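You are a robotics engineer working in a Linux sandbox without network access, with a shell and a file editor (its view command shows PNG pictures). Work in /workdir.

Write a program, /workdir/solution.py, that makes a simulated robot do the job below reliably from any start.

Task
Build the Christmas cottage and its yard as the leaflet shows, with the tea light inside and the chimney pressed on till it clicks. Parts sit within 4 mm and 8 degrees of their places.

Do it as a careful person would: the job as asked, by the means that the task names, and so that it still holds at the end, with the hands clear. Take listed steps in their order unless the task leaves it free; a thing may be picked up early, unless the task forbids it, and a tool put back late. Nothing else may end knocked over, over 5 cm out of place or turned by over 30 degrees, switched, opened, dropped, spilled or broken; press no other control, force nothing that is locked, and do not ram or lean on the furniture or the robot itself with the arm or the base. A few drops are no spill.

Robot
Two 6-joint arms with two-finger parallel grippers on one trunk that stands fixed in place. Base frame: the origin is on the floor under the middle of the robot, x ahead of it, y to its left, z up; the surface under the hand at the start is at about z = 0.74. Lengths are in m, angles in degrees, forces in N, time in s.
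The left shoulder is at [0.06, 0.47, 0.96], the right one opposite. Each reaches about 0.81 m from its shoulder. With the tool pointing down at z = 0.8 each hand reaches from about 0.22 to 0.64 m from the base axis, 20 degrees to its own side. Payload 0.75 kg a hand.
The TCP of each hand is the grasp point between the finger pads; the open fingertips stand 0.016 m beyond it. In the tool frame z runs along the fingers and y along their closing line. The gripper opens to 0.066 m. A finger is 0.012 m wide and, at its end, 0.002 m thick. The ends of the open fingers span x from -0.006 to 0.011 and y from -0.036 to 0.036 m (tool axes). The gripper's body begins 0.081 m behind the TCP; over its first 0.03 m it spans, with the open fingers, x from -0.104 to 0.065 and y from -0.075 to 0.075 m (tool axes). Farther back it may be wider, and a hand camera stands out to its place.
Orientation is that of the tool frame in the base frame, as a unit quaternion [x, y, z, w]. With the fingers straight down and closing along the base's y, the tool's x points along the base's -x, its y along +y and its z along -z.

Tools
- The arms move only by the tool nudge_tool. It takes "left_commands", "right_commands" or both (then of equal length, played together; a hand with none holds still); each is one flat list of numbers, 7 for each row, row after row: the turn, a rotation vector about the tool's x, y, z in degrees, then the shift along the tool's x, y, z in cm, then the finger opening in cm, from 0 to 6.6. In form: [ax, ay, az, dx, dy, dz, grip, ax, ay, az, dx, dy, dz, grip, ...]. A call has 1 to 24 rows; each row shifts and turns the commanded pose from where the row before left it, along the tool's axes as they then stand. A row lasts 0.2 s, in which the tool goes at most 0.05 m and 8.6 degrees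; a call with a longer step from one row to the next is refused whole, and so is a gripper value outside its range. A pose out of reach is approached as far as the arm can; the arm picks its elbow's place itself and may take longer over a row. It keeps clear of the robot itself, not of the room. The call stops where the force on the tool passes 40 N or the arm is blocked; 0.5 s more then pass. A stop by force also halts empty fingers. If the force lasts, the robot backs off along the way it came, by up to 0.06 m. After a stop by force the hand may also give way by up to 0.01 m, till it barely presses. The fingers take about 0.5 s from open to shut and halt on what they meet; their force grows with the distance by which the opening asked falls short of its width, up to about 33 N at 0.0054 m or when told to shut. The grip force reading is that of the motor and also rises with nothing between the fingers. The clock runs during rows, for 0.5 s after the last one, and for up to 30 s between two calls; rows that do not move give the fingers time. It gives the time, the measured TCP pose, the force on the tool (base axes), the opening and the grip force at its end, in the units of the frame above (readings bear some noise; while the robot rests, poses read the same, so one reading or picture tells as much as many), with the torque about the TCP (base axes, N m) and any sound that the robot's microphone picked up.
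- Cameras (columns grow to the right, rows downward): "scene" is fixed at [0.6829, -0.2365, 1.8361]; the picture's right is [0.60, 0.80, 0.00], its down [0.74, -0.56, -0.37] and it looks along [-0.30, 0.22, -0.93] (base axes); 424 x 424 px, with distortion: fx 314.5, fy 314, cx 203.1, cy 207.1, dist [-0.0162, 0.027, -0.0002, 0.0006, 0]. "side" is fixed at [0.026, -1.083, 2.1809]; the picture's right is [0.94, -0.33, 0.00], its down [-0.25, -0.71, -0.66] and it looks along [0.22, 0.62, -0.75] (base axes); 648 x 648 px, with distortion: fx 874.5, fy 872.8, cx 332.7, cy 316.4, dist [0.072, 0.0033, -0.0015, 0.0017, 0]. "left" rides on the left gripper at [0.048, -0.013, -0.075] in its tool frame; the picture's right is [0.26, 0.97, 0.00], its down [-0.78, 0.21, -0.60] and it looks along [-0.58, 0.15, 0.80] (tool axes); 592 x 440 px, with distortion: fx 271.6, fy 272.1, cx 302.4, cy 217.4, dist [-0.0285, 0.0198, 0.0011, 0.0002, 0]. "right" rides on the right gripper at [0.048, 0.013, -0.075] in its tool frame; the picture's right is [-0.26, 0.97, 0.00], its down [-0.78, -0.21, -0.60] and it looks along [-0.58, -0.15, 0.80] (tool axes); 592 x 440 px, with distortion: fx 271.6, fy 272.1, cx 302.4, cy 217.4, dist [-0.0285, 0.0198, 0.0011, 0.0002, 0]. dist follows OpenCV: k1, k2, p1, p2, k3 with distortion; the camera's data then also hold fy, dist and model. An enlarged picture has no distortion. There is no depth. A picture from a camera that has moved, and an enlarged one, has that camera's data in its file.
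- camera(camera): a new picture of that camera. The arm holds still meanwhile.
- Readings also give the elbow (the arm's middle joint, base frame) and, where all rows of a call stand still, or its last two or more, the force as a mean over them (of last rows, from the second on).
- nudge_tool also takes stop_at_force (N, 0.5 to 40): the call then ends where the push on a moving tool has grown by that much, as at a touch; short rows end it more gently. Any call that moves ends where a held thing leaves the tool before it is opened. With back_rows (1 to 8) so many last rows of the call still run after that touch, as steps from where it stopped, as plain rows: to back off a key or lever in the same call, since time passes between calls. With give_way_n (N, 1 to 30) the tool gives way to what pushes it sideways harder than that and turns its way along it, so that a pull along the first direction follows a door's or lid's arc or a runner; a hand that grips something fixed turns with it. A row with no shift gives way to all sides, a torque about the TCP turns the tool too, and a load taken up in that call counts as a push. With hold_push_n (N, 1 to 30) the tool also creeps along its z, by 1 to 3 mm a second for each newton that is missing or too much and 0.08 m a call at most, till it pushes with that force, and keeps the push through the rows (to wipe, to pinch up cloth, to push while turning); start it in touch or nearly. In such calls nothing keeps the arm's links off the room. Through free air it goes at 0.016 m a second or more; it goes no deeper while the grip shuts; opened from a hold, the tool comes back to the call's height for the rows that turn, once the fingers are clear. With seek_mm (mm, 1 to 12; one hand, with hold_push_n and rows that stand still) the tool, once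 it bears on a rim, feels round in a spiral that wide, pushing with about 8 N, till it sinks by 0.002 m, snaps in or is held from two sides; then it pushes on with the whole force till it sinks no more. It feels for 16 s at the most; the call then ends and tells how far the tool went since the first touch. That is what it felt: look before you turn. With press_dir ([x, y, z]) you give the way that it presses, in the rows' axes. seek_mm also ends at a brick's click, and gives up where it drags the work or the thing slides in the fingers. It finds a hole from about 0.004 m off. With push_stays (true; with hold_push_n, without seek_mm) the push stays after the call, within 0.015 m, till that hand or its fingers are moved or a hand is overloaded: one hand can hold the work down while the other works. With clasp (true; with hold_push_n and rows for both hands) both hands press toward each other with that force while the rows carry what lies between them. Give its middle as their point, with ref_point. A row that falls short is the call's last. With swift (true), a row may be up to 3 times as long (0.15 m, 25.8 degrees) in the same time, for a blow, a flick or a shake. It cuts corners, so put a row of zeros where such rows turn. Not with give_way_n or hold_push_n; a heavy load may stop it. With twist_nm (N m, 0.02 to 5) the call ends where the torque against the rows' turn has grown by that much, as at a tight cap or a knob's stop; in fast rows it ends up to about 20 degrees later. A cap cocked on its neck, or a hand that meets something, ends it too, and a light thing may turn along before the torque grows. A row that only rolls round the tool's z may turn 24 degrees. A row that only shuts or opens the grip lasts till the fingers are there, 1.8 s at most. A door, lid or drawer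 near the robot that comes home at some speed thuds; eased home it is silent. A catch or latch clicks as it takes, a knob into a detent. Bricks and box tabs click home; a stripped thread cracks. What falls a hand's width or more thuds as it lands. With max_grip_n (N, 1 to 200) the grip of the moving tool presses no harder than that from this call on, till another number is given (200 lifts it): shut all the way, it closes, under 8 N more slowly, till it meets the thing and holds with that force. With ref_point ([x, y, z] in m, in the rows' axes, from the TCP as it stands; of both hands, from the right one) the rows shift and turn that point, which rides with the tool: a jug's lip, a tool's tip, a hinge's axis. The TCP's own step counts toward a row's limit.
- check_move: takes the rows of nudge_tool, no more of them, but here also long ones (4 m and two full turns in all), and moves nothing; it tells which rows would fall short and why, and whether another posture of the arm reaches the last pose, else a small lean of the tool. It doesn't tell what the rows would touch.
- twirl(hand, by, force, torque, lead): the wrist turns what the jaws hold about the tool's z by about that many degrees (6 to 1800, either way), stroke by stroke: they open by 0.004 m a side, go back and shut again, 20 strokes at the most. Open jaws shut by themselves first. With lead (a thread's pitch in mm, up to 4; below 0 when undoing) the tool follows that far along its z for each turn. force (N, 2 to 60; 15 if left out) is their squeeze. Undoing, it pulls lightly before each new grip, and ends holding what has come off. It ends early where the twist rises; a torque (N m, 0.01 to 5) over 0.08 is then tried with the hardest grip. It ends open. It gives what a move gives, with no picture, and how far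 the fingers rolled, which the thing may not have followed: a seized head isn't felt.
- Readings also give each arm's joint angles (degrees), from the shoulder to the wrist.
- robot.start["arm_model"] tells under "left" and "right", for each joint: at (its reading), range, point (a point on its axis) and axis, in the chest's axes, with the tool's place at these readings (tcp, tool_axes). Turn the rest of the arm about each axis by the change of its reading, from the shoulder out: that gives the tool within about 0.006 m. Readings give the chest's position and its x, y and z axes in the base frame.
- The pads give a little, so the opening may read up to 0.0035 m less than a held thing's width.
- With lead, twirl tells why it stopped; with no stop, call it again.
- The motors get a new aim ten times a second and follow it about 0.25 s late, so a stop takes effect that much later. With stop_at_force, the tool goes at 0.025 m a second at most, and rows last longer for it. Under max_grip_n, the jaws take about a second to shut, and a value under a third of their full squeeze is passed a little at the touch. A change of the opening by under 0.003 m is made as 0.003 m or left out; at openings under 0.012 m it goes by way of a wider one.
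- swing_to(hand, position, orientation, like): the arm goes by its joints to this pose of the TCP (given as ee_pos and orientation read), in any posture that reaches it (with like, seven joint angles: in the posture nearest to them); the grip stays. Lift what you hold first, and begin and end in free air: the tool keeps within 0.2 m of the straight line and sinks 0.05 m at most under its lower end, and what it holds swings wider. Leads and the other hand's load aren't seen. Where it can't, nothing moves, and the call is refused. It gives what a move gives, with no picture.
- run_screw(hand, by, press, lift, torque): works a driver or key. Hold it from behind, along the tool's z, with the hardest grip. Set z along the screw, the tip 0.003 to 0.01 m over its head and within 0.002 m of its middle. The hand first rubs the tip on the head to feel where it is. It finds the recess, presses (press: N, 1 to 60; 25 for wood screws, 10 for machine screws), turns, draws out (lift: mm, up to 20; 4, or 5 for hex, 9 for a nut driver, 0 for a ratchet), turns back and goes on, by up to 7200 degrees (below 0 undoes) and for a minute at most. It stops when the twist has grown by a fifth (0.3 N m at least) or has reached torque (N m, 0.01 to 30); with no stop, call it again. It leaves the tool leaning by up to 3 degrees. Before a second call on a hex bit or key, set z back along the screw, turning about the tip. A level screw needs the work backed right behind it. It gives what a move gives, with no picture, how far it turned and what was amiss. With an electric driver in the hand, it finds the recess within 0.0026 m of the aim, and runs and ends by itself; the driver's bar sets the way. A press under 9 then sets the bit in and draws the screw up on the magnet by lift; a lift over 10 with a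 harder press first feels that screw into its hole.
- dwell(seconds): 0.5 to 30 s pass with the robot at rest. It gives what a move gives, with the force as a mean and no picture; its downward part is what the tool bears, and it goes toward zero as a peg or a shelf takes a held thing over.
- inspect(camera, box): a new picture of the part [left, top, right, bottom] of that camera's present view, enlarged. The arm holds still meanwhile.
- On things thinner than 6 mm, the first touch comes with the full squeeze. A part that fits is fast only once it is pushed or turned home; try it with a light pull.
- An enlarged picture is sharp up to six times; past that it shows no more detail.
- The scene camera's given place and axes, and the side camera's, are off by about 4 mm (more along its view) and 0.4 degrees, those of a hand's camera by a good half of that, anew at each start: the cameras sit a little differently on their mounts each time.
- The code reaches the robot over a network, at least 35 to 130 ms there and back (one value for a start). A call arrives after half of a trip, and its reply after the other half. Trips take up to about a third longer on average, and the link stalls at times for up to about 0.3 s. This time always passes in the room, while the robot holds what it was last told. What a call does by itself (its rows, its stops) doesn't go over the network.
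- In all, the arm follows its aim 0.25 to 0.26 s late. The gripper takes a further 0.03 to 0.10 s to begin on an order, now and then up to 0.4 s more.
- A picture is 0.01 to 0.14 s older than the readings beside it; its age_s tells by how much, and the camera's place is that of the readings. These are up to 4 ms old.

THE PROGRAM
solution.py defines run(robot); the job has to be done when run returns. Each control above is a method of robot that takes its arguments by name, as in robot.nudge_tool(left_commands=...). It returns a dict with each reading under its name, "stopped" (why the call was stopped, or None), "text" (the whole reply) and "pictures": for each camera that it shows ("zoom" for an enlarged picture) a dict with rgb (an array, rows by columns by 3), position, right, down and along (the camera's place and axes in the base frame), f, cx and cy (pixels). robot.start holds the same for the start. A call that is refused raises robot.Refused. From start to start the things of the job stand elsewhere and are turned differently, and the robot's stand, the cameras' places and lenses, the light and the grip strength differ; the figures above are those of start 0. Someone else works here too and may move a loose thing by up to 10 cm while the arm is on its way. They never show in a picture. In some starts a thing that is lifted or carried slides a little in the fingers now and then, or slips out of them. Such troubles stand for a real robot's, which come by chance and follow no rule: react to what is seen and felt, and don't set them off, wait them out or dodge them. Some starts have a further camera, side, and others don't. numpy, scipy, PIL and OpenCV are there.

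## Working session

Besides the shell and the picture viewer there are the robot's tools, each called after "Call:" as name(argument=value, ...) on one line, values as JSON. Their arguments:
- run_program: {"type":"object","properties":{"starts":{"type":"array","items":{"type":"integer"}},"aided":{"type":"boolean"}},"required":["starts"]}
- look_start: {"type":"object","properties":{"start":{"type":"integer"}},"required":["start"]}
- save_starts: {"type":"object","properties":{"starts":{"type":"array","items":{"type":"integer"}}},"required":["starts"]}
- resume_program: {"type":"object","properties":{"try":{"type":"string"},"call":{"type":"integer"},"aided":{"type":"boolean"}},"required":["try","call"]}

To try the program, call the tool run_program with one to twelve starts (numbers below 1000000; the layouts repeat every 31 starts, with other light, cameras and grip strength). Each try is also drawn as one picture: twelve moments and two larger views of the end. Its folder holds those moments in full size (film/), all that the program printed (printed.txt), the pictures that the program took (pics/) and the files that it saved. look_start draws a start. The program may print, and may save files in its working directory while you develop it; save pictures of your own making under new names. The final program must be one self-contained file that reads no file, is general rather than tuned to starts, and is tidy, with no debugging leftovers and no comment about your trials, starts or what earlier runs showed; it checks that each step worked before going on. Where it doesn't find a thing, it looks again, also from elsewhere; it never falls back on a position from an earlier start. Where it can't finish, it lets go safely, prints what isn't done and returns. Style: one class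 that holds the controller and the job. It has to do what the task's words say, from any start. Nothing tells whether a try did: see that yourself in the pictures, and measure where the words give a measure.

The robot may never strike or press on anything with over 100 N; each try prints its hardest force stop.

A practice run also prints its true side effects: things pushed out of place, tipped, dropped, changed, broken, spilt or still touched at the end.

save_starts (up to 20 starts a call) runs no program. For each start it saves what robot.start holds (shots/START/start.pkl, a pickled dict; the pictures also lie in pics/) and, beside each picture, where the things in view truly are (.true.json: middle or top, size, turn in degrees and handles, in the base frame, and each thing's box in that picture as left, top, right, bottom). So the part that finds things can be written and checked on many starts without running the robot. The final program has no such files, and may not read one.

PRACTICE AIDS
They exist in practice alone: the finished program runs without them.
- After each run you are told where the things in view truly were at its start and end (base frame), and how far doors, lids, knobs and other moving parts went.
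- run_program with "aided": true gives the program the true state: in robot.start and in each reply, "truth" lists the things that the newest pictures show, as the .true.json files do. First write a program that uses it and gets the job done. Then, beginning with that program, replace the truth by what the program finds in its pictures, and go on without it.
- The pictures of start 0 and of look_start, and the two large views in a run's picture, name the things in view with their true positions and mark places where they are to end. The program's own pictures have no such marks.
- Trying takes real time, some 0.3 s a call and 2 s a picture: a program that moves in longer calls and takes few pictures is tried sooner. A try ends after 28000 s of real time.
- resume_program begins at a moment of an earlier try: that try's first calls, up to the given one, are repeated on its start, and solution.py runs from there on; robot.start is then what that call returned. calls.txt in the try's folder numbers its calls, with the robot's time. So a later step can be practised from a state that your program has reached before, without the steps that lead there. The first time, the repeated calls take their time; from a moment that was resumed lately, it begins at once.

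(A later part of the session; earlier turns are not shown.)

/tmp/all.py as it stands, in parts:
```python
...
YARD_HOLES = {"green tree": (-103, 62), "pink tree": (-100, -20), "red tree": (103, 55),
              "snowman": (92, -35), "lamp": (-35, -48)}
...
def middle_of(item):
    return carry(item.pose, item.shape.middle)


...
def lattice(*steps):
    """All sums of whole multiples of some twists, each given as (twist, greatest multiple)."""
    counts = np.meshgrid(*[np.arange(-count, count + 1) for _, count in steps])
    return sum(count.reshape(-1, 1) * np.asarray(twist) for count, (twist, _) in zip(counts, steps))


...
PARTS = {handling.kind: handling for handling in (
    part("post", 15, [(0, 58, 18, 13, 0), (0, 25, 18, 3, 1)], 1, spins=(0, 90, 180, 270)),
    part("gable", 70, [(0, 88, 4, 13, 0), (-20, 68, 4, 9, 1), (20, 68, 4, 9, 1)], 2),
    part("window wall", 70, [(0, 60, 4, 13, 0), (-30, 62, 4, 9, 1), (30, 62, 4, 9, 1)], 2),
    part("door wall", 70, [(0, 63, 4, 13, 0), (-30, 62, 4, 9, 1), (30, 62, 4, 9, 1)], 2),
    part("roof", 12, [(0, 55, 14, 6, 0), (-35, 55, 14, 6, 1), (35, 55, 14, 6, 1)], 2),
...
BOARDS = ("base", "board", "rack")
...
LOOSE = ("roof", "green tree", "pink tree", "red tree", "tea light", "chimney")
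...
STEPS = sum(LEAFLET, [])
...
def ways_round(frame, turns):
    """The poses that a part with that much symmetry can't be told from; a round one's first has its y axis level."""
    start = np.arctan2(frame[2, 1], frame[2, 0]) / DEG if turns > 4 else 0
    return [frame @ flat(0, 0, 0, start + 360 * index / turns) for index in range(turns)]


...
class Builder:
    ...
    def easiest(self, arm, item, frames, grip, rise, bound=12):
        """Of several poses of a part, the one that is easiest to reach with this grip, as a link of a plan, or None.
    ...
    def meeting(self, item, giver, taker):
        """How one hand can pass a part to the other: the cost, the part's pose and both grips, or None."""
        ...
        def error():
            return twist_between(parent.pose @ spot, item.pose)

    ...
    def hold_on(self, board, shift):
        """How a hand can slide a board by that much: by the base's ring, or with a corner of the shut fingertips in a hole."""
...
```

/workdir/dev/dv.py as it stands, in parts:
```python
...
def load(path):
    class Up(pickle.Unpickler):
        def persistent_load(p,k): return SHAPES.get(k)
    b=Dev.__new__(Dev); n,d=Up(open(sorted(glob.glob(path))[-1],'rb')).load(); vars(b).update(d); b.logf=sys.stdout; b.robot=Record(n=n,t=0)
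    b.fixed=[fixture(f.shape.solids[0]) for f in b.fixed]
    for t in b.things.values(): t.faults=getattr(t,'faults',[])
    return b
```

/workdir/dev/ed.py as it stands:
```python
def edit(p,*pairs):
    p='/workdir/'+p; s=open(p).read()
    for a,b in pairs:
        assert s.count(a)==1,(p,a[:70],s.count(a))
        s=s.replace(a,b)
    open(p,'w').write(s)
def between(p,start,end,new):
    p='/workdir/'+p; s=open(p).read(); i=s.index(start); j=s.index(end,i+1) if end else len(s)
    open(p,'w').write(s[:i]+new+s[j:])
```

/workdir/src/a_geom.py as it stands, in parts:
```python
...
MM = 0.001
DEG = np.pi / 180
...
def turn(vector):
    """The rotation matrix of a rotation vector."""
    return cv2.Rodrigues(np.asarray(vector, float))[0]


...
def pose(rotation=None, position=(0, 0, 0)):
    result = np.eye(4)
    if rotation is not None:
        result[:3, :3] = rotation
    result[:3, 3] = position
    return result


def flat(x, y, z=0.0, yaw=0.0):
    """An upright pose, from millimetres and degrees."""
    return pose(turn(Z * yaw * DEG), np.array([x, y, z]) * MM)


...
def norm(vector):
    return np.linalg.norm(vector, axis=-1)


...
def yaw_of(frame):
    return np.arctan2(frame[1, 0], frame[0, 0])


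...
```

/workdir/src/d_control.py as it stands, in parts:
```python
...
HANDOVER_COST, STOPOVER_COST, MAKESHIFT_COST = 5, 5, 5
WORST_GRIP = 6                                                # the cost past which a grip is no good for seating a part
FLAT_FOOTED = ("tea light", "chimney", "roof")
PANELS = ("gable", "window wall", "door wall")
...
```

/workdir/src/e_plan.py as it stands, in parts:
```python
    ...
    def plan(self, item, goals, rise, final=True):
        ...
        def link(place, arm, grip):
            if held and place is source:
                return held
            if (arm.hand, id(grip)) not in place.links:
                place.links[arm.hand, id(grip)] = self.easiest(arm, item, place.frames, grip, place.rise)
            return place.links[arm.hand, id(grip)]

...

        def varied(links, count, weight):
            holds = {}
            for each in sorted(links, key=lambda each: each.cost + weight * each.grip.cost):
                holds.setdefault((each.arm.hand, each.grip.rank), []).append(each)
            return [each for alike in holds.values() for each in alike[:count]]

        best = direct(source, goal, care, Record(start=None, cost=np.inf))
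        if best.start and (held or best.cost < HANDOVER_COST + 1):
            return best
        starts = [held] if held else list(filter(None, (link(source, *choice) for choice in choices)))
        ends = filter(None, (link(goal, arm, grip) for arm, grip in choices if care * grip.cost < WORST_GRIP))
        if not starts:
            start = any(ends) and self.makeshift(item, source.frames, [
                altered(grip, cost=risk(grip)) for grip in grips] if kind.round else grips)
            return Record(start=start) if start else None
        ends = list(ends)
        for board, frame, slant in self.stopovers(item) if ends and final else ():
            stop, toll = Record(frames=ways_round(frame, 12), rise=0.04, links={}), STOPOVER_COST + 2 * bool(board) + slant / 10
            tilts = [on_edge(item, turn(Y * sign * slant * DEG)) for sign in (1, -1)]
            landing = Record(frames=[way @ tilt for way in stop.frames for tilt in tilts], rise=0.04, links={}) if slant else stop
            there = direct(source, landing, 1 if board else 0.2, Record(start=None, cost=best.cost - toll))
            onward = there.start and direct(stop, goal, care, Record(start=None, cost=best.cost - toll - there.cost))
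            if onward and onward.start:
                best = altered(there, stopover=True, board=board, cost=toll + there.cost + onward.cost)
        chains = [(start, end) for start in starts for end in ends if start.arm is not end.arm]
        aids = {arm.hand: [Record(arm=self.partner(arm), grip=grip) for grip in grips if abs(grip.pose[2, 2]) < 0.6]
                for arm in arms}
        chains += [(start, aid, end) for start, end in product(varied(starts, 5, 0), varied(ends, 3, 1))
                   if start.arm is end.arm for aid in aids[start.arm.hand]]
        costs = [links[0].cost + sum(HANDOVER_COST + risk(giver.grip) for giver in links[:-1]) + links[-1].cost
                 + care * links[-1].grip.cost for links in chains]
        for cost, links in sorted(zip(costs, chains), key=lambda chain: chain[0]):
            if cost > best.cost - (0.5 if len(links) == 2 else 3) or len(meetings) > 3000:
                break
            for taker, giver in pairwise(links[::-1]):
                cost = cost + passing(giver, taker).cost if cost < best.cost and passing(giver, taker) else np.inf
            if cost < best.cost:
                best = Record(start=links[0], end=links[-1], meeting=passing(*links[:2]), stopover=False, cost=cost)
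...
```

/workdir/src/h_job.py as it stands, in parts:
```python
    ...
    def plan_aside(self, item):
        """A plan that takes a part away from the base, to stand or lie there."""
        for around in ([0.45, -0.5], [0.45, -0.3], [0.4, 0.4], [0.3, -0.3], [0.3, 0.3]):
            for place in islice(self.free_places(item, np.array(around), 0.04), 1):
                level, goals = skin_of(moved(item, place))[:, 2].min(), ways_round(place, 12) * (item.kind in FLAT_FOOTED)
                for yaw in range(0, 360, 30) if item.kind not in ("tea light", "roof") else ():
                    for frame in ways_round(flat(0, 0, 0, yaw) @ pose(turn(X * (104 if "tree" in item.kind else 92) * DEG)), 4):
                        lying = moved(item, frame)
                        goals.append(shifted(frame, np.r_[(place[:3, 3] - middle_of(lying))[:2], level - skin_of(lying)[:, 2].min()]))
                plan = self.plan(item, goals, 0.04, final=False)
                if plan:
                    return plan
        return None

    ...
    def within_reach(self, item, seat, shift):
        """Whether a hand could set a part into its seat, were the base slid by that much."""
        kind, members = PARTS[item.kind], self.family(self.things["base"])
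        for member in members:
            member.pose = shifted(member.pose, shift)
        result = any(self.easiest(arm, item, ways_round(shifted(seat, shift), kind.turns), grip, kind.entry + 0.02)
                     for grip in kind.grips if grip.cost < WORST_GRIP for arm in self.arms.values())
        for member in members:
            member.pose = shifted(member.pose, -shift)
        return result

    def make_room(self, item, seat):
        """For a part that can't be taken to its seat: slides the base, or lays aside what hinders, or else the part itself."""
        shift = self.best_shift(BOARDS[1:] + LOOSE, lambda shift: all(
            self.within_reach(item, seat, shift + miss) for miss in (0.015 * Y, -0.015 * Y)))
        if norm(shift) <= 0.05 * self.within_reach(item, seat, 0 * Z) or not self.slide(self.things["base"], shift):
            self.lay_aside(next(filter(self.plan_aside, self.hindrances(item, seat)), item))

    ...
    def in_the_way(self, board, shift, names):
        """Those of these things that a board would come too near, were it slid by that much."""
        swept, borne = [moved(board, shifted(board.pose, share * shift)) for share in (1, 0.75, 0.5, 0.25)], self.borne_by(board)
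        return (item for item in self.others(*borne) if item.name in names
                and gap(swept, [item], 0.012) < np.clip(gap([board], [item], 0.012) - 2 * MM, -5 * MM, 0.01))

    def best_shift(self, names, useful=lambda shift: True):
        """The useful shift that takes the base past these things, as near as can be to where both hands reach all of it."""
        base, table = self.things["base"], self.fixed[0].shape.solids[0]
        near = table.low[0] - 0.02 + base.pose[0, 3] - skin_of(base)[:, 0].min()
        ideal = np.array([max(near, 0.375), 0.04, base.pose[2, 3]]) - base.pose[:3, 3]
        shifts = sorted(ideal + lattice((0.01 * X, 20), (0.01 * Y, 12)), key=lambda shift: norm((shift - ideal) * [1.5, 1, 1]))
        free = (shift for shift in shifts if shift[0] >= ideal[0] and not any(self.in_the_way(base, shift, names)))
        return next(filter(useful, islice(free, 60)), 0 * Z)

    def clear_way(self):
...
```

```bash
cd /workdir/dev; export OMP_NUM_THREADS=1 OPENBLAS_NUM_THREADS=1; cat > t82.py <<'EOF'
from t71 import *
b=load('/tmp/mc/110_1.pkl'); it=b.things['pink tree']; k=PARTS[it.kind]; seat=b.things['base'].pose@flat(*YARD_HOLES['pink tree'])
R,Lf=b.arms['right'],b.arms['left']; tl=lambda g:'%d/r%d'%(round(np.degrees(np.arctan2(-g.pose[2,0],-g.pose[2,2]))),g.rank)
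print([tl(g) for g in k.grips])
ends=[l for g in k.grips for l in [b.easiest(R,it,ways_round(seat,24),g,.032)] if l]
print([(tl(l.grip),'%.1f %.1f'%(l.cost,l.grip.cost+(10/l.grip.squeeze)**2)) for l in ends])
aids=[Record(arm=Lf,grip=g) for g in k.grips]
for e in ends:
    print(tl(e.grip),[(tl(a.grip),round(m.cost,1)) for a in aids for m in [b.meeting(it,a,e)] if m])
EOF
python t82.py | cut -c1-900; for s in 116 124 127; do head -1 /tmp/mc/$s.txt | cut -c1-130; grep "drag\|MOVED" /tmp/mc/$s.txt;  grep -A4 "===== window" /tmp/mc/$s.txt | head -6| cut -c1-150; done
```

```text
['10/r0', '20/r0', '10/r1', '20/r1', '30/r0', '0/r0', '30/r1', '0/r1', '-10/r0', '-10/r1', '45/r0', '45/r1', '-20/r0', '-20/r1', '-30/r0', '60/r0', '-30/r1', '60/r1', '-45/r0', '75/r0', '-45/r1', '75/r1', '-60/r0', '90/r0', '-60/r1', '90/r1', '75/r3', '10/r2', '20/r2', '30/r2', '0/r2', '-10/r2', '45/r2', '-20/r2', '90/r3', '-75/r0', '105/r0', '-75/r1', '105/r1', '-30/r2', '60/r2', '-45/r2', '75/r2', '-75/r3', '105/r3', '-90/r0', '120/r0', '-90/r1', '120/r1', '-60/r2', '90/r2', '-90/r3', '120/r3', '-75/r2', '105/r2', '-105/r0', '135/r0', '-105/r1', '-105/r3', '135/r3', '-90/r2', '120/r2', '-120/r0', '150/r0', '-120/r1', '-105/r2', '-120/r3', '150/r3', '-135/r0', '-120/r2', '-135/r3', '-150/r0', '-150/r3']
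[('10/r0', '1.7 0.0'), ('20/r0', '1.2 0.0'), ('10/r1', '0.7 4.0'), ('20/r1', '0.6 4.0'), ('30/r0', '1.4 0.2'), ('30/r1', '0.5 4.2'), ('0/r1', '2.8 4.2'), ('-10/r0', '1.7 0.5'), ('-10/r1', '0.7 4.5'), ('-20/r0', '1.3 1.0'), ('-20/r1', '0.5 5.0'), ('-30/r0', '1.8 1.7'), ('-30/r1', '0.8 5.7'), ('-45/r1', '2.3 6.9'), ('10/r2', '0.0 9.0'), ('20/r2', '0.1 9.0'), ('30/r2', '0.2 9.2'), ('0/r2', '0.4 9.2'), ('-10/r2', '0.1 9.5'), ('45/r2', '0.9 9.7'), ('-20/r2', '0.1 10.0'), ('-30/r2', '0.1 10.7'), ('-45/r2', '1.2 11.9')]
10/r0 [('105/r3', np.float64(2.0)), ('120/r0', np.float64(1.9)), ('120/r3', np.float64(1.3)), ('135/r0', np.float64(1.2)), ('135/r3', np.float64(0.7)), ('-120/r0', np.float64(2.1)), ('150/r0', np.float64(0.7)), ('-120/r3', np.float64(1.4)), ('150/r3', np.float64(0.3)), ('-135/r0', np.float64(1.4)), ('-135/r3', np.float64(0.8)), ('-150/r0', np.float64(0.8)), ('-150/r3', np.float64(0.4))]
20/r0 [('120/r3', np.float64(1.0)), ('135/r0', np.float64(1.5)), ('135/r3', np.float64(0.6)), ('150/r0', np.float64(0.8)), ('-120/r3', np.float64(1.2)), ('150/r3', np.float64(0.3)), ('-135/r0', np.float64(1.8)), ('-135/r3', np.float64(0.7)), ('-150/r0', np.float64(0.8)), ('-150/r3', np.float64(0.2))]
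10/r1 [('90/r3', np.float64(0.0)), ('105/r0', np.float64(0.6)), ('-75/r3', np.float64(0.6)), ('105/r3', np.float64(0.1)), ('-90/r0', np.float64(1.6)), ('120/r0', np.float64(0.4)), ('-90/r3', np.float64(0.0)), ('120/r3', np.float64(0.1)), ('-105/r0', np.float64(0.7)), ('135/r0', np.float64(0.3)), ('-105/r3', np.float64(0.0)), ('135/r3', np.float64(0.1)), ('-120/r0', np.float64(0.5)), ('150/r0', np.float64(0.3)), ('-120/r3', np.float64(0.0)), ('150/r3', np.float64(0.0)), ('-135/r0', np.float64(0.4)), ('-135/r3', np.float64(0.1)), ('-150/r0', np.float64(0.2)), ('-150/r3', np.float64(0.0))]
20/r1 [('75/r3', np.float64(0.3)), ('90/r3', np.float64(0.1)), ('105/r0', np.float64(0.9)), ('-75/r3', np.float64(0.4)), ('105/r3', np.float64(0.1)), ('-90/r0', np.float64(2.2)), ('120/r0', np.float64(0.5)), ('-90/r3', np.float64(0.1)), ('120/r3', np.float64(0.0)), ('-105/r0', np.float64(0.9)), ('135/r0', np.float64(0.2)), ('-105/r3', np.float64(0.0)), ('135/r3', np.float64(0.0)), ('-120/r0', np.float64(0.7)), ('150/r0', np.float64(0.2)), ('-120/r3', np.float64(0.0)), ('150/r3', np.float64(0.0)), ('-135/r0', np.float64(0.3)), ('-135/r3', np.float64(0.0)), ('-150/r0', np.float64(0.1)), ('-150/r3', np.float64(0.0))]
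30/r0 [('120/r3', np.float64(1.1)), ('135/r0', np.float64(1.8)), ('135/r3', np.float64(0.4)), ('150/r0', np.float64(1.3)), ('-120/r3', np.float64(1.3)), ('150/r3', np.float64(0.2)), ('-135/r0', np.float64(2.0)), ('-135/r3', np.float64(0.5)), ('-150/r0', np.float64(1.1)), ('-150/r3', np.float64(0.2))]
30/r1 [('75/r3', np.float64(0.2)), ('90/r3', np.float64(0.0)), ('105/r0', np.float64(0.8)), ('-75/r3', np.float64(0.3)), ('105/r3', np.float64(0.0)), ('120/r0', np.float64(0.3)), ('-90/r3', np.float64(0.0)), ('120/r3', np.float64(0.0)), ('-105/r0', np.float64(1.1)), ('135/r0', np.float64(0.1)), ('-105/r3', np.float64(0.0)), ('135/r3', np.float64(0.0)), ('-120/r0', np.float64(0.5)), ('150/r0', np.float64(0.1)), ('-120/r3', np.float64(0.0)), ('150/r3', np.float64(0.0)), ('-135/r0', np.float64(0.2)), ('-135/r3', np.float64(0.0)), ('-150/r0', np.float64(0.1)), ('-150/r3', np.float64(0.0))]
0/r1 [('90/r3', np.float64(0.1)), ('105/r0', np.float64(0.5)), ('-75/r3', np.float64(0.6)), ('105/r3', np.float64(0.0)), ('-90/r0', np.float64(1.2)), ('120/r0', np.float64(0.4)), ('-90/r3', np.float64(0.1)), ('120/r3', np.float64(0.0)), ('-105/r0', np.float64(0.7)), ('135/r0', np.float64(0.2)), ('-105/r3', np.float64(0.0)), ('135/r3', np.float64(0.0)), ('-120/r0', np.float64(0.5)), ('150/r0', np.float64(0.2)), ('-120/r3', np.float64(0.0)), ('150/r3', np.float64(0.0)), ('-135/r0', np.float64(0.3)), ('-135/r3', np.float64(0.0)), ('-150/r0', np.float64(0.2)), ('-150/r3', np.float64(0.0))]
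-10/r0 [('120/r0', np.float64(1.5)), ('120/r3', np.float64(1.1)), ('135/r0', np.float64(1.0)), ('135/r3', np.float64(0.5)), ('-120/r0', np.float64(1.7)), ('150/r0', np.float64(0.7)), ('-120/r3', np.float64(1.4)), ('150/r3', np.float64(0.2)), ('-135/r0', np.float64(1.2)), ('-135/r3', np.float64(0.5)), ('-150/r0', np.float64(0.7)), ('-150/r3', np.float64(0.2))]
-10/r1 [('90/r3', np.float64(0.1)), ('105/r0', np.float64(0.7)), ('-75/r3', np.float64(0.6)), ('105/r3', np.float64(0.0)), ('-90/r0', np.float64(1.4)), ('120/r0', np.float64(0.6)), ('-90/r3', np.float64(0.1)), ('120/r3', np.float64(0.0)), ('-105/r0', np.float64(0.8)), ('135/r0', np.float64(0.4)), ('-105/r3', np.float64(0.0)), ('135/r3', np.float64(0.0)), ('-120/r0', np.float64(0.7)), ('150/r0', np.float64(0.2)), ('-120/r3', np.float64(0.0)), ('150/r3', np.float64(0.0)), ('-135/r0', np.float64(0.5)), ('-135/r3', np.float64(0.1)), ('-150/r0', np.float64(0.3)), ('-150/r3', np.float64(0.1))]
-20/r0 [('120/r3', np.float64(1.0)), ('135/r0', np.float64(1.2)), ('135/r3', np.float64(0.4)), ('150/r0', np.float64(1.0)), ('-120/r3', np.float64(1.2)), ('150/r3', np.float64(0.4)), ('-135/r0', np.float64(1.4)), ('-135/r3', np.float64(0.6)), ('-150/r0', np.float64(1.0)), ('-150/r3', np.float64(0.4))]
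-20/r1 [('75/r3', np.float64(0.4)), ('90/r3', np.float64(0.0)), ('105/r0', np.float64(1.2)), ('-75/r3', np.float64(0.5)), ('105/r3', np.float64(0.1)), ('-90/r0', np.float64(1.8)), ('120/r0', np.float64(0.6)), ('-90/r3', np.float64(0.0)), ('120/r3', np.float64(0.1)), ('-105/r0', np.float64(1.2)), ('135/r0', np.float64(0.1)), ('-105/r3', np.float64(0.0)), ('135/r3', np.float64(0.0)), ('-120/r0', np.float64(0.6)), ('150/r0', np.float64(0.2)), ('-120/r3', np.float64(0.0)), ('150/r3', np.float64(0.0)), ('-135/r0', np.float64(0.3)), ('-135/r3', np.float64(0.0)), ('-150/r0', np.float64(0.2)), ('-150/r3', np.float64(0.0))]
-30/r0 [('120/r3', np.float64(1.0)), ('135/r0', np.float64(1.7)), ('135/r3', np.float64(0.4)), ('150/r0', np.float64(1.1)), ('-120/r3', np.float64(1.2)), ('150/r3', np.float64(0.2)), ('-135/r0', np.float64(1.9)), ('-135/r3', np.float64(0.4)), ('-150/r0', np.float64(1.3)), ('-150/r3', np.float64(0.2))]
-30/r1 [('75/r3', np.float64(0.2)), ('90/r3', np.float64(0.1)), ('105/r0', np.float64(1.0)), ('-75/r3', np.float64(0.2)), ('105/r3', np.float64(0.0)), ('120/r0', np.float64(0.3)), ('-90/r3', np.float64(0.1)), ('120/r3', np.float64(0.0)), ('-105/r0', np.float64(1.2)), ('135/r0', np.float64(0.2)), ('-105/r3', np.float64(0.0)), ('135/r3', np.float64(0.0)), ('-120/r0', np.float64(0.4)), ('150/r0', np.float64(0.1)), ('-120/r3', np.float64(0.0)), ('150/r3', np.float64(0.0)), ('-135/r0', np.float64(0.2)), ('-135/r3', np.float64(0.0)), ('-150/r0', np.float64(0.1)), ('-150/r3', np.float64(0.0))]
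-45/r1 [('75/r3', np.float64(0.4)), ('90/r3', np.float64(0.1)), ('105/r0', np.float64(1.0)), ('-75/r3', np.float64(0.4)), ('105/r3', np.float64(0.0)), ('120/r0', np.float64(0.2)), ('-90/r3', np.float64(0.1)), ('120/r3', np.float64(0.0)), ('-105/r0', np.float64(1.2)), ('135/r0', np.float64(0.1)), ('-105/r3', np.float64(0.0)), ('135/r3', np.float64(0.0)), ('-120/r0', np.float64(0.4)), ('150/r0', np.float64(0.1)), ('-120/r3', np.float64(0.0)), ('150/r3', np.float64(0.0)), ('-135/r0', np.float64(0.1)), ('-135/r3', np.float64(0.0)), ('-150/r0', np.float64(0.1)), ('-150/r3', np.float64(0.0))]
10/r2 [('-60/r0', np.float64(1.3)), ('75/r3', np.float64(0.0)), ('90/r3', np.float64(0.0)), ('-75/r0', np.float64(0.1)), ('105/r0', np.float64(0.0)), ('105/r1', np.float64(1.4)), ('-75/r3', np.float64(0.0)), ('105/r3', np.float64(0.0)), ('-90/r0', np.float64(0.0)), ('120/r0', np.float64(0.0)), ('120/r1', np.float64(1.2)), ('-90/r3', np.float64(0.0)), ('120/r3', np.float64(0.0)), ('-105/r0', np.float64(0.0)), ('135/r0', np.float64(0.0)), ('-105/r1', np.float64(1.7)), ('-105/r3', np.float64(0.0)), ('135/r3', np.float64(0.0)), ('-120/r0', np.float64(0.0)), ('150/r0', np.float64(0.0)), ('-120/r1', np.float64(1.3)), ('-120/r3', np.float64(0.0)), ('150/r3', np.float64(0.0)), ('-135/r0', np.float64(0.0)), ('-135/r3', np.float64(0.0)), ('-150/r0', np.float64(0.0)), ('-150/r3', np.float64(0.0))]
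20/r2 [('75/r0', np.float64(0.0)), ('-60/r0', np.float64(1.2)), ('90/r0', np.float64(0.0)), ('75/r3', np.float64(0.1)), ('90/r3', np.float64(0.1)), ('-75/r0', np.float64(0.1)), ('105/r0', np.float64(0.0)), ('105/r1', np.float64(1.5)), ('-75/r3', np.float64(0.0)), ('105/r3', np.float64(0.0)), ('-90/r0', np.float64(0.0)), ('120/r0', np.float64(0.0)), ('120/r1', np.float64(0.9)), ('-90/r3', np.float64(0.0)), ('120/r3', np.float64(0.0)), ('-105/r0', np.float64(0.0)), ('135/r0', np.float64(0.0)), ('-105/r1', np.float64(1.6)), ('-105/r3', np.float64(0.0)), ('135/r3', np.float64(0.0)), ('-120/r0', np.float64(0.0)), ('150/r0', np.float64(0.0)), ('-120/r1', np.float64(1.0)), ('-120/r3', np.float64(0.0)), ('150/r3', np.float64(0.0)), ('-135/r0', np.float64(0.0)), ('-135/r3', np.float64(0.0)), ('-150/r0', np.float64(0.0)), ('-150/r3', np.float64(0.0))]
30/r2 [('75/r0', np.float64(0.0)), ('-60/r0', np.float64(0.9)), ('90/r0', np.float64(0.0)), ('75/r3', np.float64(0.0)), ('90/r3', np.float64(0.0)), ('-75/r0', np.float64(0.1)), ('105/r1', np.float64(1.7)), ('-75/r3', np.float64(0.1)), ('105/r3', np.float64(0.0)), ('-90/r0', np.float64(0.1)), ('120/r0', np.float64(0.0)), ('120/r1', np.float64(1.0)), ('-90/r3', np.float64(0.1)), ('120/r3', np.float64(0.0)), ('-105/r0', np.float64(0.0)), ('135/r0', np.float64(0.0)), ('-105/r1', np.float64(2.0)), ('-105/r3', np.float64(0.0)), ('135/r3', np.float64(0.0)), ('-120/r0', np.float64(0.0)), ('150/r0', np.float64(0.0)), ('-120/r1', np.float64(1.2)), ('-120/r3', np.float64(0.0)), ('150/r3', np.float64(0.0)), ('-135/r0', np.float64(0.0)), ('-135/r3', np.float64(0.0)), ('-150/r0', np.float64(0.0)), ('-150/r3', np.float64(0.0))]
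0/r2 [('90/r0', np.float64(0.0)), ('90/r3', np.float64(0.1)), ('-75/r0', np.float64(0.1)), ('105/r0', np.float64(0.0)), ('105/r1', np.float64(1.4)), ('-75/r3', np.float64(0.0)), ('105/r3', np.float64(0.0)), ('-90/r0', np.float64(0.0)), ('120/r0', np.float64(0.0)), ('-90/r1', np.float64(2.0)), ('120/r1', np.float64(1.2)), ('-90/r3', np.float64(0.0)), ('120/r3', np.float64(0.0)), ('-105/r0', np.float64(0.0)), ('135/r0', np.float64(0.0)), ('-105/r1', np.float64(1.5)), ('-105/r3', np.float64(0.0)), ('135/r3', np.float64(0.0)), ('-120/r0', np.float64(0.0)), ('150/r0', np.float64(0.0)), ('-120/r1', np.float64(1.4)), ('-120/r3', np.float64(0.0)), ('150/r3', np.float64(0.0)), ('-135/r0', np.float64(0.0)), ('-135/r3', np.float64(0.0)), ('-150/r0', np.float64(0.0)), ('-150/r3', np.float64(0.0))]
-10/r2 [('90/r0', np.float64(0.0)), ('90/r3', np.float64(0.1)), ('-75/r0', np.float64(0.1)), ('105/r0', np.float64(0.0)), ('105/r1', np.float64(1.7)), ('-75/r3', np.float64(0.0)), ('105/r3', np.float64(0.0)), ('-90/r0', np.float64(0.0)), ('120/r0', np.float64(0.0)), ('-90/r1', np.float64(2.2)), ('120/r1', np.float64(1.1)), ('-90/r3', np.float64(0.0)), ('120/r3', np.float64(0.0)), ('-105/r0', np.float64(0.0)), ('135/r0', np.float64(0.0)), ('-105/r1', np.float64(1.7)), ('-105/r3', np.float64(0.0)), ('135/r3', np.float64(0.0)), ('-120/r0', np.float64(0.0)), ('150/r0', np.float64(0.0)), ('-120/r1', np.float64(1.3)), ('-120/r3', np.float64(0.0)), ('150/r3', np.float64(0.0)), ('-135/r0', np.float64(0.0)), ('-135/r3', np.float64(0.0)), ('-150/r0', np.float64(0.0)), ('-150/r3', np.float64(0.0))]
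45/r2 [('60/r0', np.float64(0.4)), ('75/r0', np.float64(0.0)), ('-60/r0', np.float64(0.5)), ('90/r0', np.float64(0.0)), ('75/r3', np.float64(0.0)), ('90/r3', np.float64(0.0)), ('-75/r0', np.float64(0.0)), ('105/r0', np.float64(0.0)), ('105/r1', np.float64(2.1)), ('-75/r3', np.float64(0.0)), ('105/r3', np.float64(0.1)), ('-90/r0', np.float64(0.0)), ('120/r0', np.float64(0.0)), ('120/r1', np.float64(1.3)), ('-90/r3', np.float64(0.0)), ('120/r3', np.float64(0.0)), ('-105/r0', np.float64(0.0)), ('135/r0', np.float64(0.1)), ('-105/r3', np.float64(0.0)), ('135/r3', np.float64(0.1)), ('-120/r0', np.float64(0.0)), ('150/r0', np.float64(0.0)), ('-120/r1', np.float64(1.5)), ('-120/r3', np.float64(0.0)), ('150/r3', np.float64(0.0)), ('-135/r0', np.float64(0.0)), ('-135/r3', np.float64(0.0)), ('-150/r0', np.float64(0.0)), ('-150/r3', np.float64(0.0))]
-20/r2 [('75/r0', np.float64(0.0)), ('-60/r0', np.float64(1.1)), ('90/r0', np.float64(0.1)), ('75/r3', np.float64(0.0)), ('90/r3', np.float64(0.1)), ('-75/r0', np.float64(0.0)), ('105/r0', np.float64(0.0)), ('105/r1', np.float64(1.7)), ('-75/r3', np.float64(0.1)), ('105/r3', np.float64(0.1)), ('-90/r0', np.float64(0.0)), ('120/r0', np.float64(0.1)), ('120/r1', np.float64(0.8)), ('-90/r3', np.float64(0.0)), ('120/r3', np.float64(0.1)), ('-105/r0', np.float64(0.0)), ('135/r0', np.float64(0.0)), ('-105/r1', np.float64(1.9)), ('-105/r3', np.float64(0.0)), ('135/r3', np.float64(0.0)), ('-120/r0', np.float64(0.0)), ('150/r0', np.float64(0.0)), ('-120/r1', np.float64(1.0)), ('-120/r3', np.float64(0.0)), ('150/r3', np.float64(0.0)), ('-135/r0', np.float64(0.0)), ('-135/r3', np.float64(0.0)), ('-150/r0', np.float64(0.0)), ('-150/r3', np.float64(0.1))]
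-30/r2 [('75/r0', np.float64(0.0)), ('-60/r0', np.float64(0.9)), ('90/r0', np.float64(0.0)), ('75/r3', np.float64(0.0)), ('90/r3', np.float64(0.0)), ('-75/r0', np.float64(0.0)), ('105/r0', np.float64(0.0)), ('105/r1', np.float64(1.4)), ('-75/r3', np.float64(0.1)), ('105/r3', np.float64(0.0)), ('-90/r0', np.float64(0.0)), ('120/r0', np.float64(0.0)), ('120/r1', np.float64(0.8)), ('-90/r3', np.float64(0.0)), ('120/r3', np.float64(0.0)), ('-105/r0', np.float64(0.0)), ('135/r0', np.float64(0.0)), ('-105/r1', np.float64(1.6)), ('-105/r3', np.float64(0.0)), ('135/r3', np.float64(0.0)), ('-120/r0', np.float64(0.0)), ('150/r0', np.float64(0.0)), ('-120/r1', np.float64(1.0)), ('-120/r3', np.float64(0.0)), ('150/r3', np.float64(0.0)), ('-135/r0', np.float64(0.0)), ('-135/r3', np.float64(0.0)), ('-150/r0', np.float64(0.0)), ('-150/r3', np.float64(0.1))]
-45/r2 [('60/r0', np.float64(0.4)), ('75/r0', np.float64(0.1)), ('-60/r0', np.float64(0.4)), ('90/r0', np.float64(0.0)), ('75/r3', np.float64(0.0)), ('90/r3', np.float64(0.0)), ('-75/r0', np.float64(0.1)), ('105/r0', np.float64(0.0)), ('105/r1', np.float64(1.9)), ('-75/r3', np.float64(0.1)), ('105/r3', np.float64(0.0)), ('-90/r0', np.float64(0.0)), ('120/r0', np.float64(0.0)), ('120/r1', np.float64(1.1)), ('-90/r3', np.float64(0.0)), ('120/r3', np.float64(0.0)), ('-105/r0', np.float64(0.0)), ('135/r0', np.float64(0.0)), ('-105/r1', np.float64(2.0)), ('-105/r3', np.float64(0.0)), ('135/r3', np.float64(0.0)), ('-120/r0', np.float64(0.0)), ('150/r0', np.float64(0.0)), ('-120/r1', np.float64(1.3)), ('-120/r3', np.float64(0.0)), ('150/r3', np.float64(0.0)), ('-135/r0', np.float64(0.0)), ('-135/r3', np.float64(0.0)), ('-150/r0', np.float64(0.0)), ('-150/r3', np.float64(0.0))]
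[0] LAYOUT near 370 base [599. -16.]/-87; board [ 538. -359.]/-98; rack [573. 278.]/-85; roof [676. 204.]/-93; green tree [ 645. -
[12] drag base [598.87 -15.99 760.  ] [-141.47    5.99    0.  ]
[23] drag base [557.28  -8.91 760.  ] [-93.02  -1.09   0.  ]
[35] drag base [514.77  -9.41 760.  ] [-50.51  -0.59   0.  ]
[157] drag base [468.26  -9.95 760.  ] [ -4.   -20.05   0.  ]
[316] drag rack [572.83 277.98 758.  ] [-39.93   8.42   0.  ]
[316] ===== window wall
[316] PLAN window wall 0.6s none
[316] drag rack [572.83 277.98 758.  ] [-39.93   8.42   0.  ]
[322] TOW left 7.01 [ 0.61  0.06 -0.79] [-112.62   23.91    0.05] [ 0.  0. -1.  0. -0.  0.]
[323] stroke [-39.93   8.42   0.  ] [-39.93   8.42 -19.57   0.    -0.     0.  ]
[0] LAYOUT near 370 base [561.   8.]/-88; board [ 573. -291.]/-84; rack [544. 315.]/-84; roof [615. 263.]/-12; green tree [ 694. -
[12] drag base [561.28   8.41 760.  ] [-104.52   11.59    0.  ]
[14] MOVED [-0.07  0.01  0.  ]
[14] drag base [494.89  19.66 760.  ] [-38.14   0.34   0.  ]
[211] drag rack [543.65 315.   758.  ] [-40.03   7.93   0.  ]
[211] ===== window wall
[211] PLAN window wall 0.7s none
[211] drag rack [543.65 315.   758.  ] [-40.03   7.93   0.  ]
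[217] TOW left 7.30 [ 0.61  0.06 -0.79] [-112.91   22.51    0.05] [ 0.  0. -1.  0. -0.  0.]
[218] stroke [-40.03   7.93   0.  ] [-40.03   7.93 -19.57   0.    -0.    -0.  ]
[0] LAYOUT near 370 base [591.  37.]/-99; board [ 560. -295.]/-84; rack [565. 356.]/-85; roof [675. 284.]/20; green tree [ 646. -1
[12] drag base [591.2   36.96 760.  ] [-122.22    3.04    0.  ]
[23] drag base [534.09  38.38 760.  ] [-65.11   1.62   0.  ]
[237] drag rack [565.48 355.78 758.  ] [-39.93   8.42   0.  ]
[237] ===== window wall
[237] PLAN window wall 0.6s none
[237] drag rack [565.48 355.78 758.  ] [-39.93   8.42   0.  ]
[243] TOW left 8.23 [ 0.47 -0.39 -0.79] [-112.62   23.91    0.05] [ 0. -0. -1. -0. -0. -0.]
[244] stroke [-39.93   8.42   0.  ] [-39.93   8.42 -19.57  -0.    -0.    -0.  ]
```

```bash
cd /workdir/dev; export OMP_NUM_THREADS=1 OPENBLAS_NUM_THREADS=1; cat > t82.py <<'EOF'
from t71 import *
for dump in (1,3):
    b=load('/tmp/mc/110_%d.pkl'%dump); it=b.things['pink tree']; k=PARTS[it.kind]; print(middle_of(it),it.pose[:3,2])
    R,Lf=b.arms['right'],b.arms['left']; tl=lambda g:'%d/r%d'%(round(np.degrees(np.arctan2(-g.pose[2,0],-g.pose[2,2]))),g.rank)
    starts=[l for g in k.grips for l in [b.easiest(R,it,ways_round(it.pose,24),g,.04)] if l]
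    aids=[Record(arm=Lf,grip=g) for g in k.grips if g.pose[2,2]>-.6]
    for e in starts:
        print(tl(e.grip),'%.1f:'%e.cost,*[tl(a.grip) for a in aids for m in [b.meeting(it,e,a)] if m])
EOF
python t82.py | cut -c1-200
```

```text
[ 0.66 -0.15  0.75] [ 0.96  0.04 -0.28]
120/r3 2.3: 60/r0 60/r1 75/r1 -60/r0 -60/r1 90/r1 -75/r1 105/r1 60/r2 75/r2 -90/r1 120/r1 -60/r2 90/r2 -75/r2 105/r2 -105/r1 -90/r2 120/r2 -120/r1 -105/r2 -120/r2
135/r0 2.3: 60/r1 75/r1 -60/r1 -75/r1 60/r2 75/r2 -60/r2 90/r2 -75/r2 105/r2 -90/r2 120/r2 -105/r2 -120/r2
135/r3 0.6: 60/r0 60/r1 75/r0 75/r1 -60/r0 -60/r1 90/r1 -75/r0 -75/r1 105/r1 60/r2 75/r2 -90/r1 120/r1 -60/r2 90/r2 -75/r2 105/r2 -105/r1 -90/r2 120/r2 -120/r1 -105/r2 -120/r2
-120/r3 2.1: 60/r0 60/r1 75/r1 -60/r0 -60/r1 90/r1 -75/r1 105/r1 60/r2 75/r2 -90/r1 120/r1 -60/r2 90/r2 -75/r2 105/r2 -105/r1 -90/r2 120/r2 -120/r1 -105/r2 -120/r2
150/r3 1.5: 60/r0 60/r1 75/r0 75/r1 -60/r0 -60/r1 90/r1 -75/r0 -75/r1 105/r1 60/r2 75/r2 -90/r1 120/r1 -60/r2 90/r2 -75/r2 105/r2 -105/r1 -90/r2 120/r2 -105/r2
-135/r0 1.7: 60/r1 75/r1 -60/r1 -75/r1 60/r2 75/r2 -60/r2 90/r2 -75/r2 105/r2 -90/r2 120/r2 -105/r2 -120/r2
-135/r3 0.9: 60/r0 60/r1 75/r0 75/r1 -60/r0 -60/r1 90/r1 -75/r0 -75/r1 105/r1 60/r2 75/r2 -90/r1 120/r1 -60/r2 90/r2 -75/r2 105/r2 -105/r1 -90/r2 120/r2 -120/r1 -105/r2 -120/r2
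[ 0.44 -0.46  0.75] [-0.   -0.97 -0.24]
75/r0 0.4: 60/r2 75/r2 -60/r2 90/r2 -75/r2 105/r2 135/r3 -90/r2 120/r2 -105/r2 150/r3 -120/r2 -135/r3 -150/r3
-60/r0 0.6: 60/r2 75/r2 -60/r2 90/r2 120/r3 -75/r2 105/r2 135/r3 -90/r2 120/r2 -105/r2 -120/r3 150/r3 -120/r2 -135/r3 -150/r3
90/r0 0.1: 60/r2 75/r2 -60/r2 90/r2 -75/r2 105/r2 -90/r2 120/r2 -105/r2 -120/r2
75/r3 0.1: 60/r1 75/r1 -60/r1 90/r1 -75/r1 105/r1 60/r2 75/r2 -90/r1 120/r1 -60/r2 90/r2 -75/r2 105/r2 -105/r1 -90/r2 120/r2 -120/r1 -105/r2 -120/r2
90/r3 0.0: 60/r1 75/r1 -60/r1 90/r1 -75/r1 105/r1 60/r2 75/r2 -90/r1 120/r1 -60/r2 90/r2 -75/r2 105/r2 -105/r1 -90/r2 120/r2 -120/r1 -105/r2 -120/r2
-75/r0 0.3: 60/r2 75/r2 -60/r2 90/r2 -75/r2 105/r2 135/r3 -90/r2 120/r2 -105/r2 150/r3 -120/r2 -135/r3 -150/r3
105/r0 0.0: 60/r1 -60/r1 60/r2 75/r2 -60/r2 90/r2 -75/r2 105/r2 -90/r2 120/r2 -105/r2 -120/r2
-75/r3 0.1: 60/r1 75/r1 -60/r1 90/r1 -75/r1 105/r1 60/r2 75/r2 -90/r1 120/r1 -60/r2 90/r2 -75/r2 105/r2 -105/r1 -90/r2 120/r2 -120/r1 -105/r2 -120/r2
105/r3 0.0: 60/r1 75/r1 -60/r1 90/r1 -75/r1 105/r1 60/r2 75/r2 -90/r1 120/r1 -60/r2 90/r2 -75/r2 105/r2 -105/r1 -90/r2 120/r2 -120/r1 -105/r2 -120/r2
-90/r0 0.1: 60/r2 75/r2 -60/r2 90/r2 -75/r2 105/r2 -90/r2 120/r2 -105/r2 -120/r2
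120/r0 0.3: 60/r1 -60/r1 60/r2 75/r2 -60/r2 90/r2 -75/r2 105/r2 -90/r2 120/r2 -105/r2 -120/r2
-90/r3 0.0: 60/r1 75/r1 -60/r1 90/r1 -75/r1 105/r1 60/r2 75/r2 -90/r1 120/r1 -60/r2 90/r2 -75/r2 105/r2 -105/r1 -90/r2 120/r2 -120/r1 -105/r2 -120/r2
120/r3 0.2: 60/r0 60/r1 75/r1 -60/r0 -60/r1 90/r1 -75/r1 105/r1 60/r2 75/r2 -90/r1 120/r1 -60/r2 90/r2 -75/r2 105/r2 -105/r1 -90/r2 120/r2 -120/r1 -105/r2 -120/r2
-105/r0 0.0: -60/r1 60/r2 75/r2 -60/r2 90/r2 -75/r2 105/r2 -90/r2 120/r2 -105/r2 -120/r2
135/r0 0.7: 60/r1 75/r1 -60/r1 -75/r1 60/r2 75/r2 -60/r2 90/r2 -75/r2 105/r2 -90/r2 120/r2 -105/r2 -120/r2
-105/r3 0.0: 60/r1 75/r1 -60/r1 90/r1 -75/r1 105/r1 60/r2 75/r2 -90/r1 120/r1 -60/r2 90/r2 -75/r2 105/r2 -105/r1 -90/r2 120/r2 -120/r1 -105/r2 -120/r2
135/r3 0.9: 60/r0 60/r1 75/r0 75/r1 -60/r0 -60/r1 90/r1 -75/r0 -75/r1 105/r1 60/r2 75/r2 -90/r1 120/r1 -60/r2 90/r2 -75/r2 105/r2 -105/r1 -90/r2 120/r2 -120/r1 -105/r2 -120/r2
-120/r0 0.2: 60/r1 -60/r1 60/r2 75/r2 -60/r2 90/r2 -75/r2 105/r2 -90/r2 120/r2 -105/r2 -120/r2
-120/r3 0.1: 60/r0 60/r1 75/r1 -60/r0 -60/r1 90/r1 -75/r1 105/r1 60/r2 75/r2 -90/r1 120/r1 -60/r2 90/r2 -75/r2 105/r2 -105/r1 -90/r2 120/r2 -120/r1 -105/r2 -120/r2
-135/r0 0.6: 60/r1 75/r1 -60/r1 -75/r1 60/r2 75/r2 -60/r2 90/r2 -75/r2 105/r2 -90/r2 120/r2 -105/r2 -120/r2
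-135/r3 1.3: 60/r0 60/r1 75/r0 75/r1 -60/r0 -60/r1 90/r1 -75/r0 -75/r1 105/r1 60/r2 75/r2 -90/r1 120/r1 -60/r2 90/r2 -75/r2 105/r2 -105/r1 -90/r2 120/r2 -120/r1 -105/r2 -120/r2
```

```bash
cd /workdir && cat > /tmp/e3.py <<'EOF'
import sys; sys.path.insert(0,'/workdir/dev')
from ed import *
edit('src/e_plan.py',
('''        chains += [(start, aid, end) for start, end in product(varied(starts, 5, 0), varied(ends, 3, 1))
                   if start.arm is end.arm for aid in aids[start.arm.hand]]
''','''        chains += [(start, aid, end) for start, end in product(starts, varied(ends))
                   if start.arm is end.arm for aid in aids[start.arm.hand]]
'''),
('''        def varied(links, count, weight):
            holds = {}
            for each in sorted(links, key=lambda each: each.cost + weight * each.grip.cost):
                holds.setdefault((each.arm.hand, each.grip.rank), []).append(each)
            return [each for alike in holds.values() for each in alike[:count]]
''','''        def varied(links):
            holds = {}
            for each in sorted(links, key=lambda each: each.cost + each.grip.cost):
                holds.setdefault((each.arm.hand, each.grip.rank), []).append(each)
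            return [each for alike in holds.values() for each in alike[:3]]
'''),
('''        ends = filter(None, (link(goal, arm, grip) for arm, grip in choices if care * grip.cost < WORST_GRIP))
''','''        ends = list(filter(None, (link(goal, *choice) for choice in choices)))
'''),
('''            start = any(ends) and self.makeshift''','''            start = ends and self.makeshift'''),
('''        ends = list(ends)
''',''))
edit('src/d_control.py',
('WORST_GRIP = 6                                                # the cost past which a grip is no good for seating a part\n',''))
edit('src/h_job.py',
('for grip in kind.grips if grip.cost < WORST_GRIP for arm in self.arms.values())','for grip in kind.grips for arm in self.arms.values())'),
('''            self.within_reach(item, seat, shift + miss) for miss in (0.015 * Y, -0.015 * Y)))''',
'''            self.within_reach(item, seat, shift + [0.008, miss, 0]) for miss in (0.012, -0.012)))'''),
('''        shifts = sorted(ideal + lattice((0.01 * X, 20), (0.01 * Y, 12)), key=lambda shift: norm((shift - ideal) * [1.5, 1, 1]))
        free = (shift for shift in shifts if shift[0] >= ideal[0] and not any(self.in_the_way(base, shift, names)))
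        return next(filter(useful, islice(free, 60)), 0 * Z)
''','''        steps = sorted(lattice((0.01 * X, 20), (0.01 * Y, 12)), key=lambda step: (step[0] < 0, norm(step * [1.5, 1, 1])))
        free = (ideal + step for step in steps if step[0] > -0.035 and not any(self.in_the_way(base, ideal + step, names)))
        return next(filter(useful, free), 0 * Z)
'''),
('''        """A plan that takes a part away from the base, to stand or lie there."""
        for around in''','''        """A plan that takes a part away from the base, to stand or lie there. A wall that lay flat could not be taken again."""
        if item.kind in PANELS and not item.holder:
            return None
        for around in'''))
EOF
python /tmp/e3.py; cd dev; export OMP_NUM_THREADS=1 OPENBLAS_NUM_THREADS=1; python mc.py "[110,116,124,127]"; grep -A6 "===== pink" /tmp/mc/110.txt | cut -c1-150; grep drag /tmp/mc/{116,124,127}.txt | cut -c1-150;  cat /tmp/mc_a.txt | tail -n +17
```

```text
110 ok 108s n=539 h:pink; h:red ; h:snow; h:fenc
116 FAIL window wall 133s n=340 T:left*2; h:post*2; T:right*2; A:green tree; h:gree*2; h:gabl; A:window wall*2; T:no grip gets hold of the window wall*2; EXC
124 ok 92s n=575 moved; T:moved; T:left*2; h:chim; h:gree; h:red *2
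127 FAIL window wall 111s n=258 h:post*2; h:tea ; T:left; A:window wall*5; T:no grip gets hold of the window wall*5; EXC
[355] ===== pink tree
[355] PLAN pink tree 11.8s start right 135/r3 0.57 end right 10/r2 0.02 meet -59/r0 0.6 = 21.5
[363] PLAN pink tree 10.5s start right 135/r3 0.00 end left -20/r2 3.05 meet -20/r2 0.0 = 18.1
[374] PLAN pink tree 0.0s start left -20/r2 0.00 end left -20/r2 3.05  = 13.0
[389] ===== red tree
[389] PLAN red tree 8.0s start right 59/r2 0.50 end left 45/r0 0.29 meet 45/r0 1.3 = 9.4
[397] PLAN red tree 4.7s start right 60/r2 0.00 end left 45/r0 0.29 meet 45/r0 1.3 = 8.9
/tmp/mc/116.txt:[12] drag base [598.87 -15.99 760.  ] [-141.47    5.99    0.  ]
/tmp/mc/116.txt:[23] drag base [557.28  -8.91 760.  ] [-93.02  -1.09   0.  ]
/tmp/mc/116.txt:[35] drag base [514.77  -9.41 760.  ] [-50.51  -0.59   0.  ]
/tmp/mc/116.txt:[157] drag base [468.26  -9.95 760.  ] [ -4.   -30.05   0.  ]
/tmp/mc/116.txt:[314] drag rack [572.83 277.98 758.  ] [-39.93   8.42   0.  ]
/tmp/mc/116.txt:[325] drag base [463.01 -35.57 760.  ] [-26.72 -24.43   0.  ]
/tmp/mc/124.txt:[12] drag base [561.28   8.41 760.  ] [-104.52   11.59    0.  ]
/tmp/mc/124.txt:[14] drag base [494.89  19.66 760.  ] [-38.14   0.34   0.  ]
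/tmp/mc/124.txt:[211] drag rack [543.65 315.   758.  ] [-40.03   7.93   0.  ]
/tmp/mc/124.txt:[222] drag base [460.75  19.96 760.  ] [-34.    10.04   0.  ]
/tmp/mc/127.txt:[12] drag base [591.2   36.96 760.  ] [-122.22    3.04    0.  ]
/tmp/mc/127.txt:[23] drag base [534.09  38.38 760.  ] [-65.11   1.62   0.  ]
/tmp/mc/127.txt:[237] drag rack [565.48 355.78 758.  ] [-39.93   8.42   0.  ]
128 ok 103s n=609 h:wind; A:red tree; h:gree*2; h:red ; h:lamp; h:fenc*2
129 ok 73s n=573 moved; T:moved; A:roof; h:roof; h:tea ; h:chim; h:gree
130 ok 74s n=536 h:chim; h:red ; h:fenc
131 ok 73s n=550 moved; T:moved; h:chim; h:gree; h:red *2
132 ok 66s n=524 h:gree
133 ok 72s n=546 h:tea ; h:chim; h:red ; h:snow; h:fenc
134 ok 83s n=538 h:chim; h:gree; h:red ; h:fenc
135 ok 62s n=496 h:red 
136 ok 90s n=535 h:tea ; h:chim; h:pink; h:red 
```

```bash
cd /workdir/dev; export OMP_NUM_THREADS=1 OPENBLAS_NUM_THREADS=1; cat > t83.py <<'EOF'
from t71 import *
b=load('/tmp/mc/%s.pkl'%sys.argv[1]); n,p,s=next(s for s in STEPS if s[0]==sys.argv[2]); it=b.things[n]; seat=b.things[p].pose@s; base=b.things['base']
print(base.pose[:3,3],np.degrees(yaw_of(base.pose)),[a.error[:6]/DEG for a in b.arms.values()])
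for dx in (0,-10,-20,-30,-40):
    print(dx,''.join(('+' if b.within_reach(it,seat,sh) else '.')+('#' if any(b.in_the_way(base,sh,BOARDS[1:]+LOOSE)) else ' ') for dy in range(-100,101,10) for sh in [np.array([dx,dy,0])*MM]))
for a in range(90,271,30):
    sh=turn(Z*a*DEG)@X*.02; h=b.hold_on(base,sh); print(a,h and (h.arm.hand,round(h.cost,1),h.hole*1e3))
EOF
python t83.py 116_5 "window wall"; python t83.py 127_1 "window wall"
```

```text
[ 0.44 -0.05  0.76] -79.99510221303626 [array([-0.45,  0.02,  0.68, -3.35, -0.21,  2.63]), array([ 0.35, -0.63, -0.56,  0.09,  2.8 , -0.87])]
0 +#+#+#+#+#+#+#+#+#+#+ . . . . +#+#+#+#+#+#
-10 +#+#+#+#+#+#+#+#+#+#+ + + . + +#+#+#+#+#+#
-20 +#+#+#+#+#+#+#+#+#+#+ + + + + +#+#+#+#+#+#
-30 +#+#+#+#+#+#+#+#+#+ + + + + + +#+#+#+#+#+#
-40 +#+#+#+#+#+#+#+#+#+ + + + + + +#+#+#+#+#+#
90 ('left', np.float64(6.2), array([-37.07,  95.  ,   0.05]))
120 ('left', np.float64(7.3), array([-37.07,  95.  ,   0.05]))
150 ('right', np.float64(5.1), array([-53.35,  26.13,   0.05]))
180 ('left', np.float64(5.3), array([-89.9 ,  14.6 ,   0.05]))
210 ('right', np.float64(6.7), array([-79.48, -44.48,   0.05]))
240 ('right', np.float64(7.7), array([-69.75, -99.63,   0.05]))
270 ('right', np.float64(5.5), array([-18.48, -96.68,   0.05]))
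[0.47 0.04 0.76] -98.53500164419013 [array([-1.13, -1.28,  0.32, -0.97, -3.43,  3.22]), array([ 0.79, -0.89, -0.18, -1.4 ,  0.96, -0.9 ])]
0 +#+#+#.#.#.#. . . . . . . .#.#.#+#+#+#+#+#
-10 +#+#+#+#.#.#. . . . . . . .#+#+#+#+#+#+#+#
-20 +#+#+#+#+#.#. . . . . . . +#+#+#+#+#+#+#+#
-30 +#+#+#+#+#+ + . . . . + + +#+#+#+#+#+#+#+#
-40 +#+#+#+#+#+ + + . . + + + +#+#+#+#+#+#+#+#
90 ('left', np.float64(8.3), array([-72.28,  97.81,   0.05]))
120 ('left', np.float64(6.4), array([-72.28,  97.81,   0.05]))
150 ('left', np.float64(5.9), array([-80.6 ,  42.43,   0.05]))
180 ('left', np.float64(5.4), array([-89.5 , -16.9 ,   0.05]))
210 ('right', np.float64(5.8), array([-97.81, -72.28,   0.05]))
240 ('right', np.float64(6.9), array([-48.27, -85.79,   0.05]))
270 ('right', np.float64(6.2), array([  39.1 , -110.02,    0.05]))
```

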